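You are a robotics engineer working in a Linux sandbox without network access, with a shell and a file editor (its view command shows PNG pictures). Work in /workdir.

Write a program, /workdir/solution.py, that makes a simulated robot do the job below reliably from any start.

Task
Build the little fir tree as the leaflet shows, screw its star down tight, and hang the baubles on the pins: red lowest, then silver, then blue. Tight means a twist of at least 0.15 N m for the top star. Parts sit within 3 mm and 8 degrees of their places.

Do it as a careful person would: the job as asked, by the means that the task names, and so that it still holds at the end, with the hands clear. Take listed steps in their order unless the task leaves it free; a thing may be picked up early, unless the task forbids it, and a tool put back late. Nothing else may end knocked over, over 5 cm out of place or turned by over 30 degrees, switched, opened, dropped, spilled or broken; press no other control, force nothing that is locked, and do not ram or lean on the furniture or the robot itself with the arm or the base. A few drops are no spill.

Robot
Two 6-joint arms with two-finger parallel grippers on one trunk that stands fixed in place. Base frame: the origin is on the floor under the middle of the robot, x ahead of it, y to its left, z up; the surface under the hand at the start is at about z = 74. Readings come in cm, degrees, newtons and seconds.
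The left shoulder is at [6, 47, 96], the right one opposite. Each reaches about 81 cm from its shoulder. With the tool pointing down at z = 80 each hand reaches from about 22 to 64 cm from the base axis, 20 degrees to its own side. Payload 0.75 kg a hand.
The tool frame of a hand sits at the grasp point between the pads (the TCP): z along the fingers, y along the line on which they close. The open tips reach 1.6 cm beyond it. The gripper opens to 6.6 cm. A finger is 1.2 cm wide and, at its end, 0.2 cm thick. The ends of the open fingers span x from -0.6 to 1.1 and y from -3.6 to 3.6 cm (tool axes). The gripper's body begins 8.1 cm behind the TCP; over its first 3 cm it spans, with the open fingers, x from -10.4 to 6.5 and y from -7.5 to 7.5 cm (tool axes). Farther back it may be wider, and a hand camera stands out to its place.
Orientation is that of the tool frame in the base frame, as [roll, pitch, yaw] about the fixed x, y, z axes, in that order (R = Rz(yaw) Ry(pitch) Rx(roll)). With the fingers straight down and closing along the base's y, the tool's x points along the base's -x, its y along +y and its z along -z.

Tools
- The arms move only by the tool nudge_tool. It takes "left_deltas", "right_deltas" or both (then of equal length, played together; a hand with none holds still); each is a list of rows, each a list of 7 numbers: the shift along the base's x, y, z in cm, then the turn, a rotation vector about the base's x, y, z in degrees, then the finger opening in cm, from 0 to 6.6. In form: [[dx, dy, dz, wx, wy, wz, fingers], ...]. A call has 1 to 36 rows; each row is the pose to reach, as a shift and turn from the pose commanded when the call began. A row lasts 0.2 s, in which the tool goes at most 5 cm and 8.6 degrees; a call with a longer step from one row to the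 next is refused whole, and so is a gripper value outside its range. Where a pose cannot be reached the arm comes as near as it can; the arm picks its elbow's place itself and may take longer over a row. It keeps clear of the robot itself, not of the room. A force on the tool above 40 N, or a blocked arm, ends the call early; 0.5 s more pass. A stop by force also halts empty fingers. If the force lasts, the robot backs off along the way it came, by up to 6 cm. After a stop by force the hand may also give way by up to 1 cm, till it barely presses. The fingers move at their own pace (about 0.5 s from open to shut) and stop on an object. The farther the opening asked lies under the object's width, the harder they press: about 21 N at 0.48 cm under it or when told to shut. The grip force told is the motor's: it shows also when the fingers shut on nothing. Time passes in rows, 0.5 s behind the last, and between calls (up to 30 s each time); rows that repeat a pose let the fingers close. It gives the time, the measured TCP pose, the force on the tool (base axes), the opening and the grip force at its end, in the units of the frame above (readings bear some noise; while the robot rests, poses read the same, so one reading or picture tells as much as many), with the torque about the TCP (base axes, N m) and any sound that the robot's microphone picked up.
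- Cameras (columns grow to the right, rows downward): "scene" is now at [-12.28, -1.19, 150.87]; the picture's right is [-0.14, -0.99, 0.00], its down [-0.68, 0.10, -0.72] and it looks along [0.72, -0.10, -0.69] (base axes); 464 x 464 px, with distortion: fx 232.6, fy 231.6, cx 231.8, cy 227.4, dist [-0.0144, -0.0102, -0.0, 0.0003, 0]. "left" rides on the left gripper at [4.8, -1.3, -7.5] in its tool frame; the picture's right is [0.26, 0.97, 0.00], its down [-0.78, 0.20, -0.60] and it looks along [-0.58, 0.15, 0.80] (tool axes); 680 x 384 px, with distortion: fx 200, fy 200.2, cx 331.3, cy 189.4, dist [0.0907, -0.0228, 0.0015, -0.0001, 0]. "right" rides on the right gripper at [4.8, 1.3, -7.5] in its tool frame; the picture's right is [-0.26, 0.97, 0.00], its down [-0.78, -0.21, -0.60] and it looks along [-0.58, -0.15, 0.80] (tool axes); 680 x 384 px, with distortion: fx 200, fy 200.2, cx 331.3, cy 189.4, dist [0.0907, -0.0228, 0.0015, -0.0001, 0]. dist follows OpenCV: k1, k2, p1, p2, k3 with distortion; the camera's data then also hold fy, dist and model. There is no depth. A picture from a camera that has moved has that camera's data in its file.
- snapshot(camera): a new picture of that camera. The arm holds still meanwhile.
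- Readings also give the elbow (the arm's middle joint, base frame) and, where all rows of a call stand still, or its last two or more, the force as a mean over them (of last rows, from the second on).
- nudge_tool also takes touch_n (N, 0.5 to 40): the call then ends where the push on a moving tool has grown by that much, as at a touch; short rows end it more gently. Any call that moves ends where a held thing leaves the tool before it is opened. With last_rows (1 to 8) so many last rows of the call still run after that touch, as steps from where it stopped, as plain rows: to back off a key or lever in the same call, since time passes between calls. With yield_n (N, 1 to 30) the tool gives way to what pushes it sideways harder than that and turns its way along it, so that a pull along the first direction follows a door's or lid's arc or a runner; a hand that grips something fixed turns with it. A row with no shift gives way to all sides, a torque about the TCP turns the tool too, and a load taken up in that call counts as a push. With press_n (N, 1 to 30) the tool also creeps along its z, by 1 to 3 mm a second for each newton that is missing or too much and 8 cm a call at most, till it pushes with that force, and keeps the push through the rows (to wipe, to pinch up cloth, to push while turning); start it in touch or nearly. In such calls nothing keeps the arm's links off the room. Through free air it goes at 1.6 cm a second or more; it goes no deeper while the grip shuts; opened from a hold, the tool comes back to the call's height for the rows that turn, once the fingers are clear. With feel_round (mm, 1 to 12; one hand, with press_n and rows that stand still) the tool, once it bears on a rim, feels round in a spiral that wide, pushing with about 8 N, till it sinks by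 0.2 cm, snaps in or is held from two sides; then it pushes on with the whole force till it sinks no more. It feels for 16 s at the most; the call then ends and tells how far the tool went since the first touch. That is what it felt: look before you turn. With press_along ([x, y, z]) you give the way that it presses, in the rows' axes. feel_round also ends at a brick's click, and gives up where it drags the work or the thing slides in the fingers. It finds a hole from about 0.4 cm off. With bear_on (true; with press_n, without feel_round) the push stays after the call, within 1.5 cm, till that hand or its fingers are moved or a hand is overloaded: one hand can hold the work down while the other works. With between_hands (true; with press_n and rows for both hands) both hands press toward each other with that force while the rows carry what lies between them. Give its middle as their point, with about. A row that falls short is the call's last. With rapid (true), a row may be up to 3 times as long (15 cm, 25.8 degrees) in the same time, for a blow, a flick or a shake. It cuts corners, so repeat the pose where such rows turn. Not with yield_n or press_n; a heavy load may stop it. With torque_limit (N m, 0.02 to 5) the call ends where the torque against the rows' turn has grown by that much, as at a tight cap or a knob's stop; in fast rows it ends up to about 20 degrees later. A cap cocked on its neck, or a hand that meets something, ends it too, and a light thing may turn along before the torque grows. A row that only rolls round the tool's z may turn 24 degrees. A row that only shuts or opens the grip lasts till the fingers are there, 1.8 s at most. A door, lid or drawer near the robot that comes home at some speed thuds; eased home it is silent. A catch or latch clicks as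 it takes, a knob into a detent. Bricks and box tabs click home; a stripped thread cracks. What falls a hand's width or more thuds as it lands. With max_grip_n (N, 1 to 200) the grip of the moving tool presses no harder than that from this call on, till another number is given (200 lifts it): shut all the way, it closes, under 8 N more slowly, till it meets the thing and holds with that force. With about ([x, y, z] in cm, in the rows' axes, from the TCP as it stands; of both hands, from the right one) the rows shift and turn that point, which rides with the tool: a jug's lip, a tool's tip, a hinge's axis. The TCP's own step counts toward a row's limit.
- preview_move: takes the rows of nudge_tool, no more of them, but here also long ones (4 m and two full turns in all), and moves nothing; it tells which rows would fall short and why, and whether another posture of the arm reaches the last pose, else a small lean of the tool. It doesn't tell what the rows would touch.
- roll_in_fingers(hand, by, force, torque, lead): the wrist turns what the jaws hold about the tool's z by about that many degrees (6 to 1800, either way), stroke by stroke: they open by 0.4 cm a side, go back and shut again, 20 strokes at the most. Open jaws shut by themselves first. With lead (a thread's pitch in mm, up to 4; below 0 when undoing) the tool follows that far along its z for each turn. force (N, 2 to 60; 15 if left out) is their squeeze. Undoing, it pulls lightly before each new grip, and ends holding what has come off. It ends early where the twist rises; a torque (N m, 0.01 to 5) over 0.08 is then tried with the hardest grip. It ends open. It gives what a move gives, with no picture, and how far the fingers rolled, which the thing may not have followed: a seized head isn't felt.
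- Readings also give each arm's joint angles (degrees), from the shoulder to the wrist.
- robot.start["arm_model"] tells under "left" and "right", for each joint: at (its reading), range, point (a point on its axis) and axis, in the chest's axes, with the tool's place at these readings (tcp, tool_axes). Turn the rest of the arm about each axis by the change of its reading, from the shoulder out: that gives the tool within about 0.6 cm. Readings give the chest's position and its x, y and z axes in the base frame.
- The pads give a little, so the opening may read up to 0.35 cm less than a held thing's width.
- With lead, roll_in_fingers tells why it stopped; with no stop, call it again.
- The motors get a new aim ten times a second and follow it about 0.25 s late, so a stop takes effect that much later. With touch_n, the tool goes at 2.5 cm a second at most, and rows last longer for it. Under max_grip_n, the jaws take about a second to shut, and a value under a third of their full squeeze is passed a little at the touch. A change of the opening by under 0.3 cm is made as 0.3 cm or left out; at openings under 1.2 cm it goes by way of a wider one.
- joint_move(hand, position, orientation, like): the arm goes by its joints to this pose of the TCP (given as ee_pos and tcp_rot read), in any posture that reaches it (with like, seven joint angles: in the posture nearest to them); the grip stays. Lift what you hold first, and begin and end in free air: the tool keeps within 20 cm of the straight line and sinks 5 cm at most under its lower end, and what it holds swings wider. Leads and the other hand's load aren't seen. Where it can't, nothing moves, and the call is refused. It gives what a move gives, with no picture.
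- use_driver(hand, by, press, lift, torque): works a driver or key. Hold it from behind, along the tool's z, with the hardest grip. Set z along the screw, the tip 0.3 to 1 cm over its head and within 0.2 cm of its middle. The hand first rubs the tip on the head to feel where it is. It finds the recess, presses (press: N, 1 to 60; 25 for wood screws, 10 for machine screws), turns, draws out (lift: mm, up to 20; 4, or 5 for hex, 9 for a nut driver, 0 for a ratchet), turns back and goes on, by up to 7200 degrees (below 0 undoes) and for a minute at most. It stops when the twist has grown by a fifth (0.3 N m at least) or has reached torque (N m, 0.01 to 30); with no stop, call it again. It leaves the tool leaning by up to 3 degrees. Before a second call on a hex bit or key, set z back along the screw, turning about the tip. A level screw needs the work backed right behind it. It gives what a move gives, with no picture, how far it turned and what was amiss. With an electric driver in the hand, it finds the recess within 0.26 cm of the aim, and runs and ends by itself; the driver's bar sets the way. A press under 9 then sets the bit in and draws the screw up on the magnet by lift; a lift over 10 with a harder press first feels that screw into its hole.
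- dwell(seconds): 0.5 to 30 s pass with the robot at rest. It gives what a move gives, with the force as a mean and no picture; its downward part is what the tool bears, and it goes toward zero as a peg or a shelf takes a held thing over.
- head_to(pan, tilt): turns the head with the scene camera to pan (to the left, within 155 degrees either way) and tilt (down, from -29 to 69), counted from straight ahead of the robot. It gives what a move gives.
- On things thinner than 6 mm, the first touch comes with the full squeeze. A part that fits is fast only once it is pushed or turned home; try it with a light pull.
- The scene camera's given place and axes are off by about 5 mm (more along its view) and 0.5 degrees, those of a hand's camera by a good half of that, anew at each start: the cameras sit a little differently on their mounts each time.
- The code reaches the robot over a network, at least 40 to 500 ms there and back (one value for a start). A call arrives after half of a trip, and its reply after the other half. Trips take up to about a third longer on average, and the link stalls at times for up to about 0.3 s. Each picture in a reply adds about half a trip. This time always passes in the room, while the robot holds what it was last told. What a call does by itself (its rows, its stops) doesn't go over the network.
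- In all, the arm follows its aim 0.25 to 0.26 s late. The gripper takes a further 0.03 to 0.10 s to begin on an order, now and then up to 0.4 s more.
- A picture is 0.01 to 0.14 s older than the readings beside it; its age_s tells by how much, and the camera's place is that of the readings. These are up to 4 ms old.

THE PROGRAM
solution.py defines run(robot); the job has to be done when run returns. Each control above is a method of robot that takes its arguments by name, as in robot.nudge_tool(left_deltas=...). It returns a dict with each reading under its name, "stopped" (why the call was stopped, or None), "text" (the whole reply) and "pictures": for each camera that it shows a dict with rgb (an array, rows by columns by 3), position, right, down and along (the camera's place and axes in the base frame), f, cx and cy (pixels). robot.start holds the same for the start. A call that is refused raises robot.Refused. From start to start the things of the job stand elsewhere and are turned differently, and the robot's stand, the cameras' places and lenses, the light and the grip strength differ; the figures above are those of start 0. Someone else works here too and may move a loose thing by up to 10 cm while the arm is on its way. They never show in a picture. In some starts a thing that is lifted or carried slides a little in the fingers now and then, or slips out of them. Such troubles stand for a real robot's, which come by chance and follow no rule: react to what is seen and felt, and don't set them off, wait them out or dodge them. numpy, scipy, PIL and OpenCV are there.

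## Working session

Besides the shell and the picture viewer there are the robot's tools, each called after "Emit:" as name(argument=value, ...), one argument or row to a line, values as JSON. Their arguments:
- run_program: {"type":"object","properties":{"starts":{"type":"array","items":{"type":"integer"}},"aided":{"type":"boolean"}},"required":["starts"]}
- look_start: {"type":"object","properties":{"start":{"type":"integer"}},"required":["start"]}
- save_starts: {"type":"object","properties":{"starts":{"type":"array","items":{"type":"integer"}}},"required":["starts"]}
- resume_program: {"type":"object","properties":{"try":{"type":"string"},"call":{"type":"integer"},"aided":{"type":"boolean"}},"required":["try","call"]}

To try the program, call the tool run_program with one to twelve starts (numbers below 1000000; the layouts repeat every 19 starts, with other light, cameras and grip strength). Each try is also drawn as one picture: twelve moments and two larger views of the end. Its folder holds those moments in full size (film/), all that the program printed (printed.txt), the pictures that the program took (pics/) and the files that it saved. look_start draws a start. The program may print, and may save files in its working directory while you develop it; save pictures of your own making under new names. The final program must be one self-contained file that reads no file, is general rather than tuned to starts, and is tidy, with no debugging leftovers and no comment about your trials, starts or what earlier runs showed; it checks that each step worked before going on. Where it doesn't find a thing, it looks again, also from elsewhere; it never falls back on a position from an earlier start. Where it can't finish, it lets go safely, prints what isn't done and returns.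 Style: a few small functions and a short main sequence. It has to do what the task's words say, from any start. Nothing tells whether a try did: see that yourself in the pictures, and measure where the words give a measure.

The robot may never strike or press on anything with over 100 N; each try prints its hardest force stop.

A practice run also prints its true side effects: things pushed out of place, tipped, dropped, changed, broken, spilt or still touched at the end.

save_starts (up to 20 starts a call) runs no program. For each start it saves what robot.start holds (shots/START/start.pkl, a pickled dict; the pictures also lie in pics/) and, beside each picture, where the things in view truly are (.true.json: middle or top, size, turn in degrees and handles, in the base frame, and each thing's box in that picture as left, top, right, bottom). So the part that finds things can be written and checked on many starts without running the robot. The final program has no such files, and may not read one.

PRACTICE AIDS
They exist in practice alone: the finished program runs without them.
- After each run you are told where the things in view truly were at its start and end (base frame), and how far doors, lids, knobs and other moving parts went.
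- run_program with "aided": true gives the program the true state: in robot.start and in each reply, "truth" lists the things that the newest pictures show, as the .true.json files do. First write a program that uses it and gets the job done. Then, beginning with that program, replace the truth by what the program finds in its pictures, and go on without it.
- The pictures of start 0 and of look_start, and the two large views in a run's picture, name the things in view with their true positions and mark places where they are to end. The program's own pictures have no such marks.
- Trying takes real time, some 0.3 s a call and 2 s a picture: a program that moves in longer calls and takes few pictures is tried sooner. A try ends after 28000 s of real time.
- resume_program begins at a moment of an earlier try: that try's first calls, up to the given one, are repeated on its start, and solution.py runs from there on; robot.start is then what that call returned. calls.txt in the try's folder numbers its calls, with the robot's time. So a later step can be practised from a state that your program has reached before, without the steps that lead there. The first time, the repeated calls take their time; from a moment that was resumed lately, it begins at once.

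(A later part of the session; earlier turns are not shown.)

View /workdir/w/a.png

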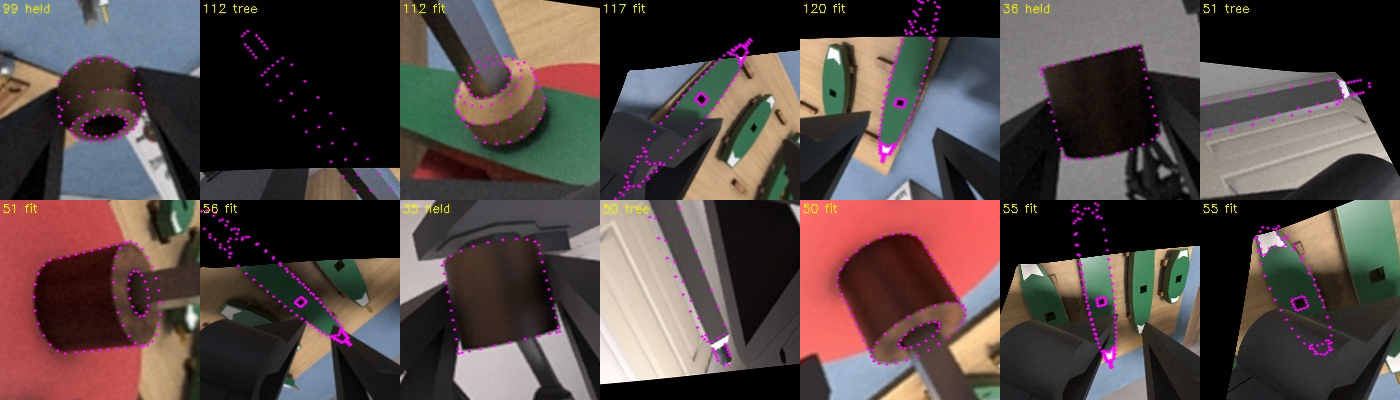

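```bash
cd /workdir && wc -l w/src/*.py w/*.py && cat w/src/10_core.py
```

```text
   288 w/src/10_core.py
    65 w/src/15_room.py
   170 w/src/20_view.py
   136 w/src/30_shapes.py
   127 w/src/40_kinds.py
   105 w/src/45_find.py
   114 w/src/50_world.py
   245 w/src/60_plans.py
   119 w/src/70_moves.py
   120 w/src/80_job.py
    67 w/ba.py
    18 w/c1.py
    38 w/c2.py
    12 w/c3.py
    45 w/c4.py
     5 w/cal.py
    12 w/db.py
    49 w/design.py
    37 w/dev.py
    25 w/e1.py
    68 w/e2.py
    39 w/e3.py
    43 w/fitm.py
    30 w/fitm2.py
    19 w/fitpar.py
    40 w/k1.py
    16 w/k2.py
    10 w/k3.py
    62 w/lib0.py
    75 w/log.py
    11 w/mkcal.py
    20 w/mkdev.py
    22 w/models0.py
    15 w/sheet.py
    27 w/sim.py
    35 w/t.py
    15 w/t2.py
     8 w/t3.py
     9 w/tiles.py
     9 w/truth.py
    38 w/x1.py
  2408 total
"""Builds the fir tree, screws its star down and hangs the baubles.

The arms first calibrate themselves from their own pictures. From then on all
poses are true ones: 4x4 matrices in the base frame, in cm and degrees.
"""
import contextlib
import copy
import itertools
import warnings
from dataclasses import dataclass

import cv2
import numpy as np
from scipy.spatial import ConvexHull
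from scipy.spatial.distance import cdist
from scipy.spatial.transform import Rotation

X, Y, Z = np.eye(3)
OPEN = 6.6
RANDOM = np.random.default_rng(0)


class Trouble(Exception):
    """A step did not work."""


# ---------------------------------------------------------------- geometry

def unit(v):
    return v / (np.linalg.norm(v, axis=-1, keepdims=True) + 1e-12)


def length(v):
    return np.linalg.norm(v, axis=-1)


def angle(a, b):
    return np.degrees(np.arccos(np.clip((unit(a) * unit(b)).sum(-1), -1, 1)))


def heading(v):
    return np.degrees(np.arctan2(v[..., 1], v[..., 0]))


def wrap(degrees, period=360):
    return (degrees + period / 2) % period - period / 2


def shift(v):
    pose = np.zeros(np.shape(v)[:-1] + (4, 4)) + np.eye(4)
    pose[..., :3, 3] = v
    return pose


def turn(vector):
    """The pose that turns by a rotation vector."""
    pose = shift(np.zeros(np.shape(vector)))
    matrix = Rotation.from_rotvec(np.reshape(vector, (-1, 3)), degrees=True).as_matrix()
    pose[..., :3, :3] = matrix.reshape(pose.shape[:-2] + (3, 3))
    return pose


def spin(axis, degrees):
    """The pose that turns about the x (0), y (1) or z (2) axis."""
    radians = np.radians(degrees)
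    pose = np.zeros(np.shape(degrees) + (4, 4)) + np.eye(4)
    i, j = (axis + 1) % 3, (axis + 2) % 3
    pose[..., i, i] = pose[..., j, j] = np.cos(radians)
    pose[..., j, i], pose[..., i, j] = np.sin(radians), -np.sin(radians)
    return pose


def place(pose):
    return pose[..., :3, 3]


def rotation_of(pose):
    return Rotation.from_matrix(pose[..., :3, :3]).as_rotvec(degrees=True)


def inverse(pose):
    back = np.zeros_like(pose) + np.eye(4)
    back[..., :3, :3] = np.swapaxes(pose[..., :3, :3], -1, -2)
    back[..., :3, 3] = -np.einsum('...ij,...i->...j', pose[..., :3, :3], place(pose))
    return back


def carry(pose, points):
    return points @ np.swapaxes(pose[..., :3, :3], -1, -2) + place(pose)[..., None, :]


def moved(pose, by):
    """The pose shifted by by[:3] and turned about its own origin by by[3:]."""
    by = np.asarray(by, float)
    return shift(place(pose) + by[..., :3]) @ turn(by[..., 3:]) @ shift(-place(pose)) @ pose


def difference(pose, origin):
    """What `moved` needs to take origin to pose."""
    return np.r_[place(pose) - place(origin), rotation_of(pose @ inverse(origin))]


def pointing(towards, pitch, roll=0.0):
    """A tool heading `towards`, `pitch` below level, with its camera on the near side."""
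    return spin(2, towards) @ spin(1, 90.0 + np.asarray(pitch)) @ spin(2, roll)


def upright(position, yaw=0.0):
    return shift(position) @ spin(2, yaw)


def between(a, b, spacing):
    count = max(1, int(round(length(np.subtract(b, a)) / spacing)))
    return a + np.outer((np.arange(count) + 0.5) / count, np.subtract(b, a))


def circle(radius, z, count=24):
    a = np.linspace(0, 2 * np.pi, count, endpoint=False)
    return np.c_[radius * np.cos(a), radius * np.sin(a), np.full(count, float(z))]


def with_radius(points, radius):
    return np.concatenate([points, np.broadcast_to(radius, points.shape[:-1])[..., None]], -1)


def grid(*axes):
    return np.stack(np.meshgrid(*axes, indexing='ij'), -1).reshape(-1, len(axes))


# -------------------------------------------------------------------- arms

class Arm:
    """One arm. Joint vectors are motor readings; `offsets` make them true angles."""

    UPPER, FORE, HAND, BEND = 30.59, 30.0, 19.97, 11.31
    LOW = np.array([-170, -60, 24, -160, 14, -168])
    HIGH = np.array([170, 66, 172, 160, 120, 168])

    def __init__(self, robot, side):
        self.robot, self.side, self.partner = robot, side, None
        self.sign = 1 if side == 'left' else -1
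        waist = robot.start['arm_model'][side]['point'][1]
        self.shoulder = np.add(waist, robot.start['chest position'])
        self.offsets, self.level = np.zeros(6), np.eye(4)
        self.take(robot.start)
        self.anchor()
        self.opening = OPEN
        self.rest = shift([26, 36 * self.sign, 108]) @ pointing(-20 * self.sign, 85)
        self.given_mount = inverse(self.reading) @ camera_pose(robot.start['pictures'][side])
        self.mount = self.given_mount

    def forward(self, q):
        q = np.moveaxis(np.asarray(q, float), -1, 0)
        elbow = shift(self.shoulder) @ spin(2, -self.sign * q[0]) @ spin(1, q[1] + self.BEND) @ shift(self.UPPER * Z)
        wrist = elbow @ spin(1, q[2] - self.BEND) @ shift(self.FORE * Z) @ spin(2, -self.sign * q[3])
        return wrist @ spin(1, q[4]) @ spin(2, -self.sign * q[5]) @ shift(self.HAND * Z)

    def backward(self, pose):
        wrist = place(pose) - self.HAND * pose[..., :3, 2] - self.shoulder
        span, waist = length(wrist), heading(wrist)
        a, b = self.UPPER, self.FORE
        elbow = np.degrees(np.arccos(np.clip((span ** 2 - a * a - b * b) / (2 * a * b), -1, 1)))
        lift = np.degrees(np.arccos(np.clip((span ** 2 + a * a - b * b) / (2 * a * span), -1, 1)))
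        lean = angle(wrist, Z) - lift
        m = spin(1, -lean - elbow) @ spin(2, -waist) @ pose
        twist, roll = heading(m[..., :3, 2]), heading(m[..., 2, :3] * [-1, 1, 1])
        return np.stack([-self.sign * waist, lean - self.BEND, elbow + self.BEND,
                         -self.sign * twist, angle(m[..., :3, 2], Z), -self.sign * roll], -1)

    def pose_at(self, q):
        return self.level @ self.forward(q + self.offsets)

    def solve(self, pose):
        return self.backward(inverse(self.level) @ pose) - self.offsets

    def slack(self, pose):
        """Degrees left to the nearest joint limit; negative where out of reach."""
        q = self.solve(pose)
        return np.minimum(q - self.LOW, self.HIGH - q).min(-1)

    def links(self, poses):
        """Balls that cover the forearm and the outer half of the upper arm."""
        q = self.solve(poses)
        elbow = place(shift(self.shoulder) @ spin(2, -self.sign * q[..., 0]) @ spin(1, q[..., 1] + self.BEND) @ shift(self.UPPER * Z))
        wrist = place(poses) - self.HAND * poses[..., :3, 2]
        points = [elbow + t * (wrist - elbow) for t in np.linspace(0, 1, 7)] + [elbow + t * (self.shoulder - elbow) for t in (0.2, 0.4)]
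        return with_radius(np.stack(points, -2), 4.0)

    def bearing(self, point):
        return heading(point - self.shoulder)

    @property
    def pose(self):
        return self.pose_at(self.joints)

    def take(self, reply):
        side = self.side
        self.reading = shift(reply[side + '_ee_pos'])
        self.reading[:3, :3] = Rotation.from_euler('xyz', reply[side + '_tcp_rot'], degrees=True).as_matrix()
        self.joints = self.backward(self.reading)
        self.force = np.array(reply[side + '_force'])
        self.torque = np.array(reply[side + '_torque'])
        self.width = reply[side + '_grip_width']

    def command(self, q, travel):
        """The joint aim that makes up for sag, and for friction against `travel`."""
        reach = length((place(self.forward(q) @ shift(-self.HAND * Z)) - self.shoulder)[:2])
        sag = np.array([0, 0.026 * reach, 0.35, 0, 0.05, 0])
        friction = np.array([0.14, 0.0175 * reach, 0.3, 0.18, 0.24, 0.12])
        return q - sag + friction * np.clip(travel / 0.1, -1, 1)

    def aims(self, path):
        """The poses to command, one a row, along a list of joint vectors."""
        aims, last, travel = [self.aim], self.joints, np.zeros(6)
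        for q in path:
            if np.any(q != last):
                travel = q - last
            by = difference(self.forward(self.command(q, travel)), aims[-1])
            count = int(max(length(by[:3]) / 4.7, length(by[3:]) / 8.2)) + 1
            aims += [moved(aims[-1], by * (k + 1) / count) for k in range(count)]
            last = q
        return aims[1:]

    def follow(self, path, **options):
        """Runs along a list of joint vectors."""
        aims = self.aims(path)
        for first in range(0, len(aims), 36):
            piece = aims[first:first + 36]
            rows = [[*difference(aim, self.aim).tolist(), self.opening] for aim in piece]
            reply = self.robot.nudge_tool(**{self.side + '_deltas': rows}, **options)
            self.take(reply)
            self.aim, self.goal = piece[-1], path[-1]
            if reply['stopped'] or f'{self.side} hand out of reach' in reply['text']:
                for arm in (self, self.partner):
                    arm.take(reply)
                    arm.anchor()
                raise Trouble(f"the {self.side} arm stopped: {reply['stopped'] or 'out of reach'}")

    def anchor(self):
        """Takes the measured pose for the commanded one, which is only roughly known after a stop."""
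        self.aim, self.goal, self.exact = self.reading, self.joints, False

    def joint_path(self, q, detour=0.0, count=1):
        """Evenly timed joint vectors that lead to q, bulging out by `detour` on the way."""
        t = np.linspace(0, 1, 41)[:, None]
        way = self.goal + t * (q - self.goal) + (1 - (2 * t - 1) ** 4) * detour
        poses = self.forward(way)
        rows = np.maximum(length(np.diff(place(poses), axis=0)) / 3.0,
                          length(rotation_of(poses[1:] @ inverse(poses[:-1]))) / 5.5)
        clock = np.r_[0, np.cumsum(rows + 1e-6)]
        ticks = np.linspace(0, clock[-1], max(count, int(np.ceil(clock[-1]))) + 1)[1:]
        return np.array([np.interp(ticks, clock, joint) for joint in way.T]).T

    def line_path(self, poses, step=2.0):
        path, start = [], self.pose_at(self.goal)
        for pose in poses:
            by = difference(pose, start)
            count = max(1, int(np.ceil(max(length(by[:3]) / step, length(by[3:]) / min(5.5, 4 * step)))))
            path += [self.solve(moved(start, by * (k + 1) / count)) for k in range(count)]
            start = pose
        return path

    def line(self, *poses, step=2.0, **options):
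        self.follow(self.line_path(poses, step), **options)

    def jump(self, pose):
        """Goes there by the robot's own joint move, which also fixes the commanded pose."""
        q = self.solve(pose)
        aim = self.forward(self.command(q, np.zeros(6)))
        euler = Rotation.from_matrix(aim[:3, :3]).as_euler('xyz', degrees=True)
        self.take(self.robot.joint_move(hand=self.side, position=place(aim).tolist(),
                                        orientation=euler.tolist(), like=np.insert(q, 2, 0).tolist()))
        self.aim, self.goal, self.exact = aim, q, True

    def grip(self, opening, **options):
        self.opening = float(np.clip(opening, 0, OPEN))
        rows = [[0.0] * 6 + [self.opening]] * 2
        self.take(self.robot.nudge_tool(**{self.side + '_deltas': rows}, **options))

    def look(self):
        return View(self.robot.snapshot(camera=self.side)['pictures'][self.side], self)


def camera_pose(picture):
    axes = np.array([picture['right'], picture['down'], picture['along']]).T
    pose = shift(picture['position'])
    pose[:3, :3] = Rotation.from_matrix(axes).as_matrix()
    return pose
```

```bash
cd /workdir && cat w/src/15_room.py w/src/20_view.py
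```

```text
# ------------------------------------------------------------------ solids

class Hull:
    """A convex solid."""

    def __init__(self, corners):
        self.hull = ConvexHull(corners)
        self.planes = np.unique(self.hull.equations.round(3), axis=0).astype(np.float32)

    def gap(self, points):
        flat = np.float32(points).reshape(-1, 3)
        return (self.planes[:, :3] @ flat.T + self.planes[:, 3:]).max(0).reshape(points.shape[:-1])

    def crossed(self, eye, rays, margin):
        """Which rays from the eye pass through it."""
        rates = rays @ self.planes[:, :3].T
        ranges = (margin - self.planes[:, :3] @ eye - self.planes[:, 3]) / (rates + 1e-9)
        return np.where(rates < 0, ranges, 0).max(-1) < np.where(rates >= 0, ranges, np.inf).min(-1)

    def wire(self, spacing):
        """Its corners, and points along its edges."""
        hull, points = self.hull, [self.hull.points[self.hull.vertices]]
        for face, others in enumerate(hull.neighbors):
            for corner, other in enumerate(others):
                if other > face and angle(hull.equations[face, :3], hull.equations[other, :3]) > 25:
                    points.append(between(*hull.points[np.delete(hull.simplices[face], corner)], spacing))
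        return np.concatenate(points)


def block(xs, ys, zs, pose=np.eye(4)):
    return Hull(carry(pose, grid(xs, ys, zs)))


FINGER = Hull(np.r_[grid([-0.15, 0.8], [0, 0.2], [1.6]), grid([-2, 2.05], [0.25, 2.15], [-3]),
                    grid([-2.8, 2.7], [0.35, 2.7], [-5]), grid([-2.2, 2.2], [0.2, 3.3], [-8.1])])
BODY = [block([-3.7, 3.1], [-7.5, 7.5], [-10, -8.1]),
        Hull(np.r_[grid([-10.4], [-2.3, 2.3], [-9.6]), grid([-11.6, 1.2], [-2.4, 2.4], [-13.3, -12])]),
        block([3, 6.5], [-2.5, 2.5], [-9, -6.5]),
        block([-4, 3], [-3, 3], [-23, -10])]
FINGER_WIRE = np.r_[FINGER.wire(2.5), [point for point in FINGER.wire(0.5) if point[2] > -1.5]]
BODY_WIRE = np.concatenate([hull.wire(4.0) for hull in BODY])


def hand_points(opening):
    finger = FINGER_WIRE + opening / 2 * Y
    return np.r_[finger, finger * [1, -1, 1], BODY_WIRE]


def hand_gap(poses, opening, balls):
    """How far a hand at each of these poses stays from the balls (x, y, z, radius)."""
    local = carry(inverse(poses), balls[..., :3])
    local[..., 1] = np.abs(local[..., 1])
    gaps = [hull.gap(local) for hull in BODY] + [FINGER.gap(local - opening / 2 * Y)]
    return (np.min(gaps, 0) - balls[..., 3]).min(-1, initial=99)


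def ball_gap(balls, others):
    spans = cdist(balls[..., :3].reshape(-1, 3), others[:, :3]) - others[:, 3]
    return (spans.min(-1, initial=99).reshape(balls.shape[:-1]) - balls[..., 3]).min(-1)


def carry_balls(poses, balls):
    return with_radius(carry(poses, balls[:, :3]), balls[:, 3])
# ---------------------------------------------------------------- pictures

class View:
    """A picture and where it was taken from; `arm` is given for a hand camera."""

    def __init__(self, picture, arm=None):
        self.arm, self.rgb, self.maps = arm, np.asarray(picture['rgb'], np.uint8), {}
        self.focal = np.array([picture['f'], picture['fy']])
        self.centre = np.array([picture['cx'], picture['cy']])
        self.distortion = np.array(picture['dist'], float)
        self.pose = camera_pose(picture)
        if arm:
            self.joints = arm.backward(self.pose @ inverse(arm.given_mount))
            self.locate()
            self.hands = [(arm.mount, arm.width, []), (inverse(arm.partner.pose) @ self.pose, arm.partner.width, BODY)]
        else:
            self.maps['clear'] = np.ones(self.rgb.shape[:2], np.uint8)

    def locate(self):
        self.pose = self.arm.pose_at(self.joints) @ self.arm.mount

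    def within(self, frame):
        """The same picture, with its pose counted from that frame."""
        twin = copy.copy(self)
        twin.pose = inverse(frame) @ self.pose
        return twin

    def without(self, balls):
        """The same picture, with what lies behind these balls masked."""
        twin = copy.copy(self)
        twin.maps = {'clear': self.clear.copy()}
        for ball_, pixel in zip(balls, self.project(balls[:, :3])):
            radius = 1.3 * self.focal[0] * ball_[3] / length(ball_[:3] - self.eye)
            cv2.circle(twin.clear, pixel.astype(int).tolist(), int(min(radius, 150)), 0, -1)
        return twin

    @property
    def eye(self):
        return place(self.pose)

    def project(self, points):
        local = (points - self.eye) @ self.pose[:3, :3]
        flat = local[..., :2] / np.maximum(local[..., 2:], 1e-3)
        r2 = (flat ** 2).sum(-1, keepdims=True)
        k1, k2, p1, p2, k3 = self.distortion
        inner = np.minimum(r2, 3.2)
        pixels = flat * (1 + inner * (k1 + inner * (k2 + inner * k3)) + 2 * (flat @ [p2, p1])[..., None]) + r2 * [p2, p1]
        return np.where(r2 < 3.2, pixels * self.focal + self.centre, -1000.0)

    def rays(self, pixels):
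        """Directions of pixels in the camera's own frame."""
        flat = cv2.undistortPoints(((pixels - self.centre) / self.focal)[:, None], np.eye(3), self.distortion)
        return unit(np.c_[flat[:, 0], np.ones(len(pixels))])

    @property
    def clear(self):
        """1 where the hands don't hide the view."""
        if 'clear' not in self.maps:
            height, width = self.rgb.shape[:2]
            rays = self.rays(grid(np.arange(0, height, 4) + 1.5, np.arange(0, width, 4) + 1.5)[:, ::-1])
            hidden = False
            for lens, opening, body in self.hands:
                eye, ways = place(lens), rays @ lens[:3, :3].T
                for side in ([1, 1, 1], [1, -1, 1]):
                    hidden = hidden | FINGER.crossed(eye * side - opening / 2 * Y, ways * side, margin=0.12)
                for hull in body:
                    hidden = hidden | hull.crossed(eye, ways, margin=0.3)
            self.maps['clear'] = cv2.resize(np.uint8(~hidden).reshape(-1, (width + 3) // 4), (width, height))
        return self.maps['clear']

    def sees(self, points):
        return sample(self.clear, self.project(points)) > 0

    @property
    def colours(self):
        """The smoothed picture, with a fourth channel that is 1 where the fingers don't hide it."""
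        if 'colours' not in self.maps:
            self.maps['colours'] = np.dstack([cv2.GaussianBlur(np.float32(self.rgb), (0, 0), 0.6), self.clear])
        return self.maps['colours']

    @property
    def stains(self):
        """From 0 to 1: thin gold, dark spots and plain gold; the fourth channel marks clear pixels."""
        if 'stains' not in self.maps:
            logs = np.log(self.colours[..., :3] + 8)
            yellow, dark = logs[..., 1] - logs[..., 2], -logs[..., 0]
            wire = cv2.morphologyEx(yellow, cv2.MORPH_TOPHAT, np.ones((9, 9))) / 0.16 - 0.25
            hole = cv2.morphologyEx(dark, cv2.MORPH_TOPHAT, np.ones((35, 35))) / 0.4 - 0.3
            stains = np.dstack([wire, hole, yellow / 0.3 - 1.3]).clip(0, 1)
            self.maps['stains'] = np.dstack([cv2.GaussianBlur(stains, (0, 0), 0.8), self.clear])
        return self.maps['stains']

    def edge_map(self, blur):
        """Edge strength as a vector at twice the edge normal's angle; the third channel marks clear pixels."""
        if blur not in self.maps:
            rgb = cv2.GaussianBlur(np.float32(self.rgb), (0, 0), 0.8)
            level = cv2.blur(rgb.mean(2), (5, 5)) + 25
            dx, dy = (cv2.Sobel(rgb, -1, k, 1 - k) / 8 for k in (1, 0))
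            xx, xy, yy = ((a * b).sum(2) for a, b in ((dx, dx), (dx, dy), (dy, dy)))
            field = np.dstack([xx - yy, 2 * xy]) * (self.clear / (xx + yy + (0.05 * level) ** 2))[..., None]
            self.maps[blur] = np.dstack([cv2.GaussianBlur(field, (0, 0), blur) if blur else field, self.clear])
        return self.maps[blur]


def sample(image, pixels):
    """The image's values at these pixels; 0 outside it."""
    flat = np.float32(pixels).reshape(-1, 2)
    padded = np.resize(flat, (len(flat) // 512 + 1, 512, 2))
    values = cv2.remap(image, padded, None, cv2.INTER_LINEAR)
    return values.reshape((-1,) + image.shape[2:])[:len(flat)].reshape(pixels.shape[:-1] + image.shape[2:])


# ------------------------------------------------------------- calibration

def match_features(views):
    """Pairs of sightings of one spot: two view numbers and two rays each."""
    sift = cv2.SIFT_create(1500, contrastThreshold=0.01, enable_precise_upscale=True)
    found = []
    for view in views:
        grey = cv2.cvtColor(view.rgb, cv2.COLOR_RGB2GRAY)
        spots, codes = sift.detectAndCompute(grey, view.clear.astype(np.uint8))
        codes = np.sqrt(codes / codes.sum(1, keepdims=True))
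        found.append((view.rays(np.array([spot.pt for spot in spots])), codes))
    pairs = []
    for i, j in itertools.combinations(range(len(views)), 2):
        (rays_i, codes_i), (rays_j, codes_j) = found[i], found[j]
        gap = 1 - codes_i @ codes_j.T
        best, two = gap.argmin(1), np.partition(gap, 1, axis=1)[:, :2]
        keep = (two[:, 0] < 0.6 * two[:, 1]) & (gap.argmin(0)[best] == np.arange(len(best)))
        if keep.sum() >= 8:
            pairs.append(np.c_[np.tile([i, j], (keep.sum(), 1)), rays_i[keep], rays_j[best[keep]]])
    return np.concatenate(pairs)


def sight_lines(views, pairs):
    poses = np.array([view.pose for view in views])
    first, second = poses[pairs[:, 0].astype(int)], poses[pairs[:, 1].astype(int)]
    return (place(first), np.einsum('nij,nj->ni', first[:, :3, :3], pairs[:, 2:5]),
            place(second), np.einsum('nij,nj->ni', second[:, :3, :3], pairs[:, 5:8]))


def miss(views, pairs):
    """By how many degrees each pair's lines of sight miss one another."""
    eye_a, a, eye_b, b = sight_lines(views, pairs)
    across_a, across_b = np.cross(eye_b - eye_a, a), np.cross(eye_b - eye_a, b)
    return np.degrees((across_a * b).sum(1) / np.hypot(length(across_a), length(across_b)))


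def calibrate(arms, views):
    """Finds the joint offsets and camera mounts that make the pictures agree."""
    pairs = match_features(views)
    spread = np.tile([1.5, 0.7, 0.7, 3, 3, 3] + [0.3] * 6, 2)

    def apply(x):
        for arm, values in zip(arms, x.reshape(2, 12)):
            arm.offsets, arm.mount = values[:6], moved(arm.given_mount, values[6:])
        for view in views:
            view.locate()
        return miss(views, pairs)

    x = np.zeros(24)
    for scale in np.geomspace(3, 0.1, 10).tolist() + [0.1] * 6:
        errors = apply(x)
        slopes = np.array([(apply(x + step) - errors) / 0.01 for step in 0.01 * np.eye(24)]).T
        weights = 1 / (1 + (errors / scale) ** 2) ** 2 / 0.3 ** 2
        x = x - np.linalg.solve(slopes.T @ (slopes * weights[:, None]) + np.diag(spread ** -2),
                                slopes.T @ (weights * errors) + x / spread ** 2)
    return pairs[np.abs(apply(x)) < 0.2]
```

```bash
cd /workdir && cat w/src/30_shapes.py w/src/40_kinds.py
```

```text
# ------------------------------------------------------------------ shapes
# A shape is a list of edge samples. A row holds a point, the edge's direction, the
# normals of the two faces that meet there, a radius (for round bodies) and a weight.

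def edges(points, directions, face=0.0, other=0.0, radius=0.0, weight=1.0):
    rows = np.zeros((len(points), 14))
    rows[:, 0:3], rows[:, 3:6], rows[:, 6:9], rows[:, 9:12] = points, unit(directions), face, other
    rows[:, 12], rows[:, 13] = radius, weight
    return rows


def rod(a, b, radius, spacing=0.3):
    points = between(a, b, spacing)
    return np.concatenate([edges(points, np.subtract(b, a), radius=r) for r in (radius, -radius)])


def ball(radius, count=40):
    return edges(np.zeros((count, 3)), directions(count), radius=radius)


def directions(count):
    """Evenly spread unit vectors."""
    k = np.arange(count)
    z = 1 - (2 * k + 1) / count
    return np.c_[np.sqrt(1 - z * z) * np.cos(2.39996 * k), np.sqrt(1 - z * z) * np.sin(2.39996 * k), z]


def rim(radius, z, rise, other_rise, count=20, weight=1.0):
    """A circular edge between two faces whose normals rise by so many degrees."""
    out = circle(1, 0, count)
    faces = [out * np.cos(a) + Z * np.sin(a) for a in np.radians([rise, other_rise])]
    return edges(circle(radius, z, count), np.cross(Z, out), *faces, weight=weight)


def contour(corners, z, up, spacing, walls=True, weight=1.0):
    """The edges of a level face, given anticlockwise; `up` is 1 or -1."""
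    corners = np.c_[corners, np.full(len(corners), z)]
    sides = zip(corners, np.roll(corners, -1, 0))
    return np.concatenate([edges(between(a, b, spacing), b - a, up * Z, unit(np.cross(b - a, Z)) if walls else up * Z,
                                 weight=weight) for a, b in sides])


def slab(corners, low, high, spacing):
    return np.r_[contour(corners, high, 1, spacing), contour(corners, low, -1, spacing)]


def posed(shape, pose):
    vectors = shape[:, 3:12].reshape(-1, 3) @ pose[:3, :3].T
    return np.c_[carry(pose, shape[:, :3]), vectors.reshape(-1, 9), shape[:, 12:]]


def mirrored(half):
    """A full outline from its first quarter."""
    right = np.r_[np.array(half) * [1, -1], np.array(half)[::-1]]
    return np.r_[right, -right]


def outline(shape, poses, eye):
    """Where the edges show from `eye`: points, directions across and along them, and weights."""
    sight = unit(carry(inverse(poses), eye[None]) - shape[:, :3])
    facing = np.maximum((sight * shape[:, 6:9]).sum(-1), (sight * shape[:, 9:12]).sum(-1))
    weights = shape[:, 13] * ((facing > 0.05) | (shape[:, 12] != 0))
    across = unit(np.cross(shape[:, 3:6], sight))
    axes = np.swapaxes(poses[..., :3, :3], -1, -2)
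    points = carry(poses, shape[:, :3] + shape[:, 12:13] * across)
    return points, across @ axes, np.cross(sight, across) @ axes, weights


def evidence(shape, poses, views, blur=0):
    """How well the pictures show the shape at each pose (up to 1), and how many views of it that rests on."""
    total, count = 0.0, 0.0
    for view in views:
        points, _, along, weights = outline(shape, poses, view.eye)
        pixels = view.project(points)
        run = unit(view.project(points + 0.05 * along) - pixels)
        found = sample(view.edge_map(blur), pixels)
        weights = weights * found[..., 2] * np.minimum(1, 20 / length(points - view.eye)) ** 2
        match = found[..., 0] * (run[..., 1] ** 2 - run[..., 0] ** 2) - found[..., 1] * 2 * run[..., 0] * run[..., 1]
        total, count = total + (weights * match).sum(-1), count + weights.sum(-1)
    whole = 0.6 * shape[:, 13].sum()
    return total / (count + 0.4 * whole), count / whole


def marks(points, stain, normal=0.0):
    """Points that show a stain, on a face with this normal or from all sides."""
    return np.c_[points, np.broadcast_to(normal, np.shape(points)), np.tile(np.eye(3)[stain], (len(points), 1))]


def staining(spots, poses, views):
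    """How much of the marks the pictures show at each pose, from 0 to 1."""
    total, count = 0.0, 0.0
    for view in views:
        points = carry(poses, spots[:, :3])
        facing = (unit(carry(inverse(poses), view.eye[None]) - spots[:, :3]) * spots[:, 3:6]).sum(-1)
        found = sample(view.stains, view.project(points))
        weights = np.where(spots[:, 3:6].any(1), facing > 0.25, 1) * found[..., 3] * np.minimum(1, 20 / length(points - view.eye)) ** 2
        total, count = total + (weights * (found[..., :3] * spots[:, 6:]).sum(-1)).mean(-1), count + weights.mean(-1)
    return (total + 0.05) / (count + 0.1)


def edge_offsets(shape, pose, view, reach):
    """For each edge in sight: its point, the way across it, how far that way it is seen, and a weight."""
    points, across, along, weights = outline(shape, pose, view.eye)
    pixel = length(points - view.eye) / view.focal[0]
    steps = np.maximum(reach, 1.8 * pixel)[:, None] * np.linspace(-1.5, 1.5, 25)
    probes = points[:, None] + steps[..., None] * across[:, None]
    colours = sum(sample(view.colours, view.project(probes + (k * pixel[:, None] * along)[:, None])) for k in (-1, 0, 1)) / 3
    slope = length(colours[:, 2:, :3] - colours[:, :-2, :3]) * (colours[:, 2:, 3] * colours[:, :-2, 3] > 0.99)
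    slope *= (pixel / (steps[:, 2] - steps[:, 0]))[:, None] / (colours[:, 10:15, :3].mean((1, 2))[:, None] + 25)
    inner = slope[:, 1:-1]
    peaks = (inner > slope[:, :-2]) & (inner >= slope[:, 2:]) & (slope[:, :-2] * slope[:, 2:] > 0)
    merit = peaks * inner / (inner + 0.06) * np.exp(-np.linspace(-1.25, 1.25, 21) ** 2)
    row, best = np.arange(len(points)), merit.argmax(1)
    before, top, after = (slope[row, best + k] for k in range(3))
    fine = 0.5 * (after - before) / np.maximum(2 * top - before - after, 1e-6)
    offsets = steps[row, best + 2] + fine * (steps[:, 1] - steps[:, 0])
    weights = weights * merit[row, best] ** 2 / pixel ** 2
    keep = weights > 0
    return points[keep], across[keep], offsets[keep], weights[keep]


def fit(shape, pose, views, spread=(1, 1, 1, 30, 30, 30), reach=0.5, rounds=10):
    """Moves the pose until the shape's edges lie on those in the pictures, within about `spread` of the guess."""
    guess, stiffness = pose, np.asarray(spread, float) ** -2.0
    for tolerance in np.geomspace(reach, 0.08, rounds):
        points, across, offsets, weights = map(np.concatenate, zip(*[edge_offsets(shape, pose, view, tolerance) for view in views]))
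        slopes = np.c_[across, np.radians(np.cross(points - place(pose), across))]
        strain, step = difference(pose, guess), np.zeros(6)
        for scale in (1.0, 0.5, 0.35):
            trust = 0.2 * weights / (1 + ((offsets - slopes @ step) / (scale * tolerance)) ** 2)
            step = np.linalg.solve(slopes.T @ (slopes * trust[:, None]) + np.diag(stiffness),
                                   slopes.T @ (trust * offsets) - stiffness * strain)
        pose = moved(pose, step)
    return pose




# ------------------------------------------------------------------- parts

TABLE, BOARD = 74.0, 74.8
POT, POST, STUD = 4.0, 18.2, 19.8
STAR_FOOT, RING, PIN_SLOPE = 2.75, 2.4, 20
WIRE, DARK, GOLD = range(3)


@dataclass(eq=False)
class Grip:
    """A way to take a part: across its axis at the height `anchor`, from one of so many sides, within these angles."""
    width: float
    anchor: float = 0.0
    sides: int = 360
    pitches: tuple = (0, 360)
    rolls: tuple = (0, 0)
    depths: tuple = (0.3, 1.25)
    pad: float = 0.28

    @property
    def opening(self):
        return self.width + 1.3

    def grasps(self, u):
        """Tool poses in the part's frame, from rows of four numbers between 0 and 1."""
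        side = 360 / self.sides * np.floor(self.sides * u[:, 0])
        pitch, roll, depth = (np.interp(u[:, k + 1], [0, 1], span) for k, span in enumerate((self.pitches, self.rolls, self.depths)))
        return shift(self.anchor * Z) @ pointing(side, pitch, roll) @ shift(-self.pad * X - depth[:, None] * Z)


@dataclass(eq=False)
class Kind:
    """A sort of part, with z along the way it stands on the tree."""
    name: str
    tint: tuple                 # its colour as log(red / green), log(blue / green)
    shape: np.ndarray           # its edges
    blob: np.ndarray            # edges that look alike however it lies
    core: np.ndarray            # points that show its colour
    balls: np.ndarray           # balls that cover it
    tilts: tuple                # the ways it may lie
    heights: tuple              # how high its origin may lie above the floor
    grip: Grip
    rise: float = 0.0           # how far it reaches below its origin when upright
    marks: np.ndarray = None
    reach: float = 0.0          # a bough's half length

    def shown(self, poses, views, blur=0):
        """How well its edges and marks show at each pose."""
        score = evidence(self.shape, poses, views, blur)[0]
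        return score if self.marks is None else 0.65 * score + 0.35 * staining(self.marks, poses, views)

    def likeness(self, tints):
        return np.exp(-(length(tints - self.tint) / (0.17 + 0.3 * length(self.tint))) ** 2)


def stand_kind():
    square = mirrored([[0.444, 0.444]])
    post = [edges(between([x, y, 5], [x, y, POST], 0.8), Z, np.sign(x) * X, np.sign(y) * Y) for x, y in square]
    pot = rim(5.85, POT - 0.08, 0, 90, 40)
    top = [contour(square, POST, 1, 0.3), rod(18.8 * Z, 19.6 * Z, 0.28, 0.15), rim(0.2, STUD, 90, 45, 8)]
    balls = np.r_[with_radius(between(POT * Z, STUD * Z, 0.8), 0.6), with_radius(circle(4.9, 3, 24), 1.1),
                  with_radius(np.r_[circle(3.1, 2.5, 12), circle(1.2, 2.5, 4)], 1.6)]
    return Kind('stand', (0.84, 0.03), np.concatenate([pot] + post + top), pot, circle(4, POT, 8), balls, (0,), (0,),
                Grip(0.89, anchor=7.0, sides=4, pitches=(35, 50), depths=(0, 0.3)))


def sleeve_kind():
    ends = [np.r_[rim(0.65, 1.3 * s, 90 * s, 90 * s, 16), rim(1.5, 1.3 * s, 90 * s, 0, 24)] for s in (1, -1)]
    balls = with_radius(np.r_[circle(0.9, 0.7, 8), circle(0.9, -0.7, 8)], 0.75)
    return Kind('sleeve', (0.33, -0.22), np.concatenate([rod(-1.3 * Z, 1.3 * Z, 1.5)] + ends), ball(1.65),
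                circle(1, 0, 4), balls, (0, 30, 90), (1.3, 1.7, 2.1), Grip(3.0), 1.3)


def bead_kind():
    ends = [np.r_[rim(0.65, 0.9 * s, 90 * s, 90 * s, 16, 1.5), rim(0.95, 0.9 * s, 90 * s, 40 * s, weight=0.6),
                  rim(1.25, 0.485 * s, 40 * s, 0, weight=0.8)] for s in (1, -1)]
    return Kind('bead', (0.25, -0.32), np.concatenate([rod(-0.48 * Z, 0.48 * Z, 1.25)] + ends), ball(1.25),
                circle(0.9, 0, 4), with_radius(circle(0.4, 0, 6), 0.9), (0, 45, 90), (0.9, 1.3, 1.7), Grip(2.5), 0.9,
                np.concatenate([marks(circle(0.35, 0.9 * s, 5), DARK, s * Z) for s in (1, -1)]))


def bough_kind(name, reach, pinned):
    widths = np.array([[1.4, 1.5], [0.6 * reach, 1.26], [reach, 0.6]])
    snow = [[0.8 * reach, 0], [0.714 * reach, -0.84], [reach - 0.15, -0.5], [reach - 0.15, 0.5], [0.714 * reach, 0.84]]
    end = contour(snow, 0.5, 1, 0.4, walls=False)
    along = np.linspace(0.5 - reach, reach - 0.5, int(2 * reach))
    inset = np.interp(np.abs(along), *widths.T) - 0.55
    balls = with_radius(np.concatenate([np.c_[along, side * inset, 0 * along] for side in (-1, 1)]), 0.62)
    if pinned:
        pin = [reach + 0.2, 0, -0.04], [reach + 1.7, 0, 0.5]
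        end = np.r_[end, rod(*pin, 0.135, 0.4)]
        balls = np.r_[balls, with_radius(np.r_[between(*pin, 0.4), between(*pin, 0.4) * [-1, 1, 1]], 0.25)]
    hole = contour(mirrored([[0.47, 0.47]]), 0.5, 1, 0.25, walls=False)
    shape = np.r_[slab(mirrored(widths), -0.5, 0.5, 0.8), hole, end, posed(end, spin(2, 180))]
    return Kind(name, (-0.4, -0.22), shape, rim(0.52, 0.5, 90, 90, 16), circle(1, 0.3, 6), balls, (0, 18), (0.5, 0.9, 1.3, 1.7, 2.1),
                Grip(3.0, sides=2, pitches=(30, 150), depths=(0.7, 1.6)), 0.5, reach=reach)


def star_kind():
    corners = circle(1, 0, 20)[(5 + 2 * np.arange(10)) % 20, :2] * np.tile([[2.3], [1.15]], (5, 1))
    plate = posed(slab(corners, -0.4, 0.4, 0.38), spin(0, 90))
    plate = plate[(plate[:, 2] > -1) | (np.abs(plate[:, 0]) > 1.22)]
    collar = np.r_[rim(1.2, 0, -90, 0, 24), rim(1.2, 1.2, 0, 45, 24, 0.6), rod(0.1 * Z, 1.1 * Z, 1.2), rim(0.31, 0, -90, -90, 10)]
    points = np.c_[corners[::2, 0], np.zeros(5), corners[::2, 1]]
    balls = np.r_[with_radius(0.85 * points, 0.45), with_radius(0.4 * points, 0.7), with_radius(circle(0.6, -2.15, 6), 0.7)]
    return Kind('star', (0.2, -0.9), np.r_[plate, posed(collar, shift(-STAR_FOOT * Z))], None,
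                0.4 * points, balls, (0, 90, 92, 102), (0.7, 1.2, 1.7), Grip(2.6, anchor=-2.2, depths=(0.5, 1.55)), STAR_FOOT,
                marks(np.r_[0.7 * points, circle(0.8, -2.3, 5)], GOLD))


def bauble_kind(colour, tint):
    loop = circle(1, 0, 20)
    ring = np.concatenate([edges(0.75 * loop, np.cross(Z, loop), radius=r) for r in (0.09, -0.09)])
    shape = np.r_[ball(1.29), rod(1.3 * Z, 1.6 * Z, 0.375, 0.15), rim(0.375, 1.6, 90, 0, 10), posed(ring, shift(RING * Z) @ spin(1, 90))]
    balls = np.r_[[[0, 0, 0, 1.3]], with_radius(carry(shift(RING * Z) @ spin(1, 90), circle(0.65, 0, 8)), 0.25)]
    return Kind(colour + ' bauble', tint, shape, ball(1.29), circle(0.8, 0, 4), balls, (0, 80, 112, 140), (1.3, 1.7, 2.1),
                Grip(2.6, rolls=(0, 360)), 1.3, marks(carry(shift(RING * Z) @ spin(1, 90), 0.75 * loop), WIRE))


STAND, SLEEVE, BEAD, STAR = stand_kind(), sleeve_kind(), bead_kind(), star_kind()
BOUGHS = [bough_kind('longest bough', 10.5, True), bough_kind('long bough', 8.9, True), bough_kind('medium bough', 7.3, True),
          bough_kind('short bough', 5.5, False), bough_kind('shortest bough', 3.7, False)]
BAUBLES = [bauble_kind('red', (1.9, 0.2)), bauble_kind('silver', (0.07, -0.02)), bauble_kind('blue', (-0.86, 0.54))]
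STACK = [SLEEVE, BOUGHS[0], BEAD, BOUGHS[1], BEAD, BOUGHS[2], BEAD, BOUGHS[3], BEAD, BOUGHS[4]]
BY_PLATE = Grip(0.8, anchor=0.3, sides=2, pitches=(90, 90), depths=(0.5, 0.7), pad=0.0)
```

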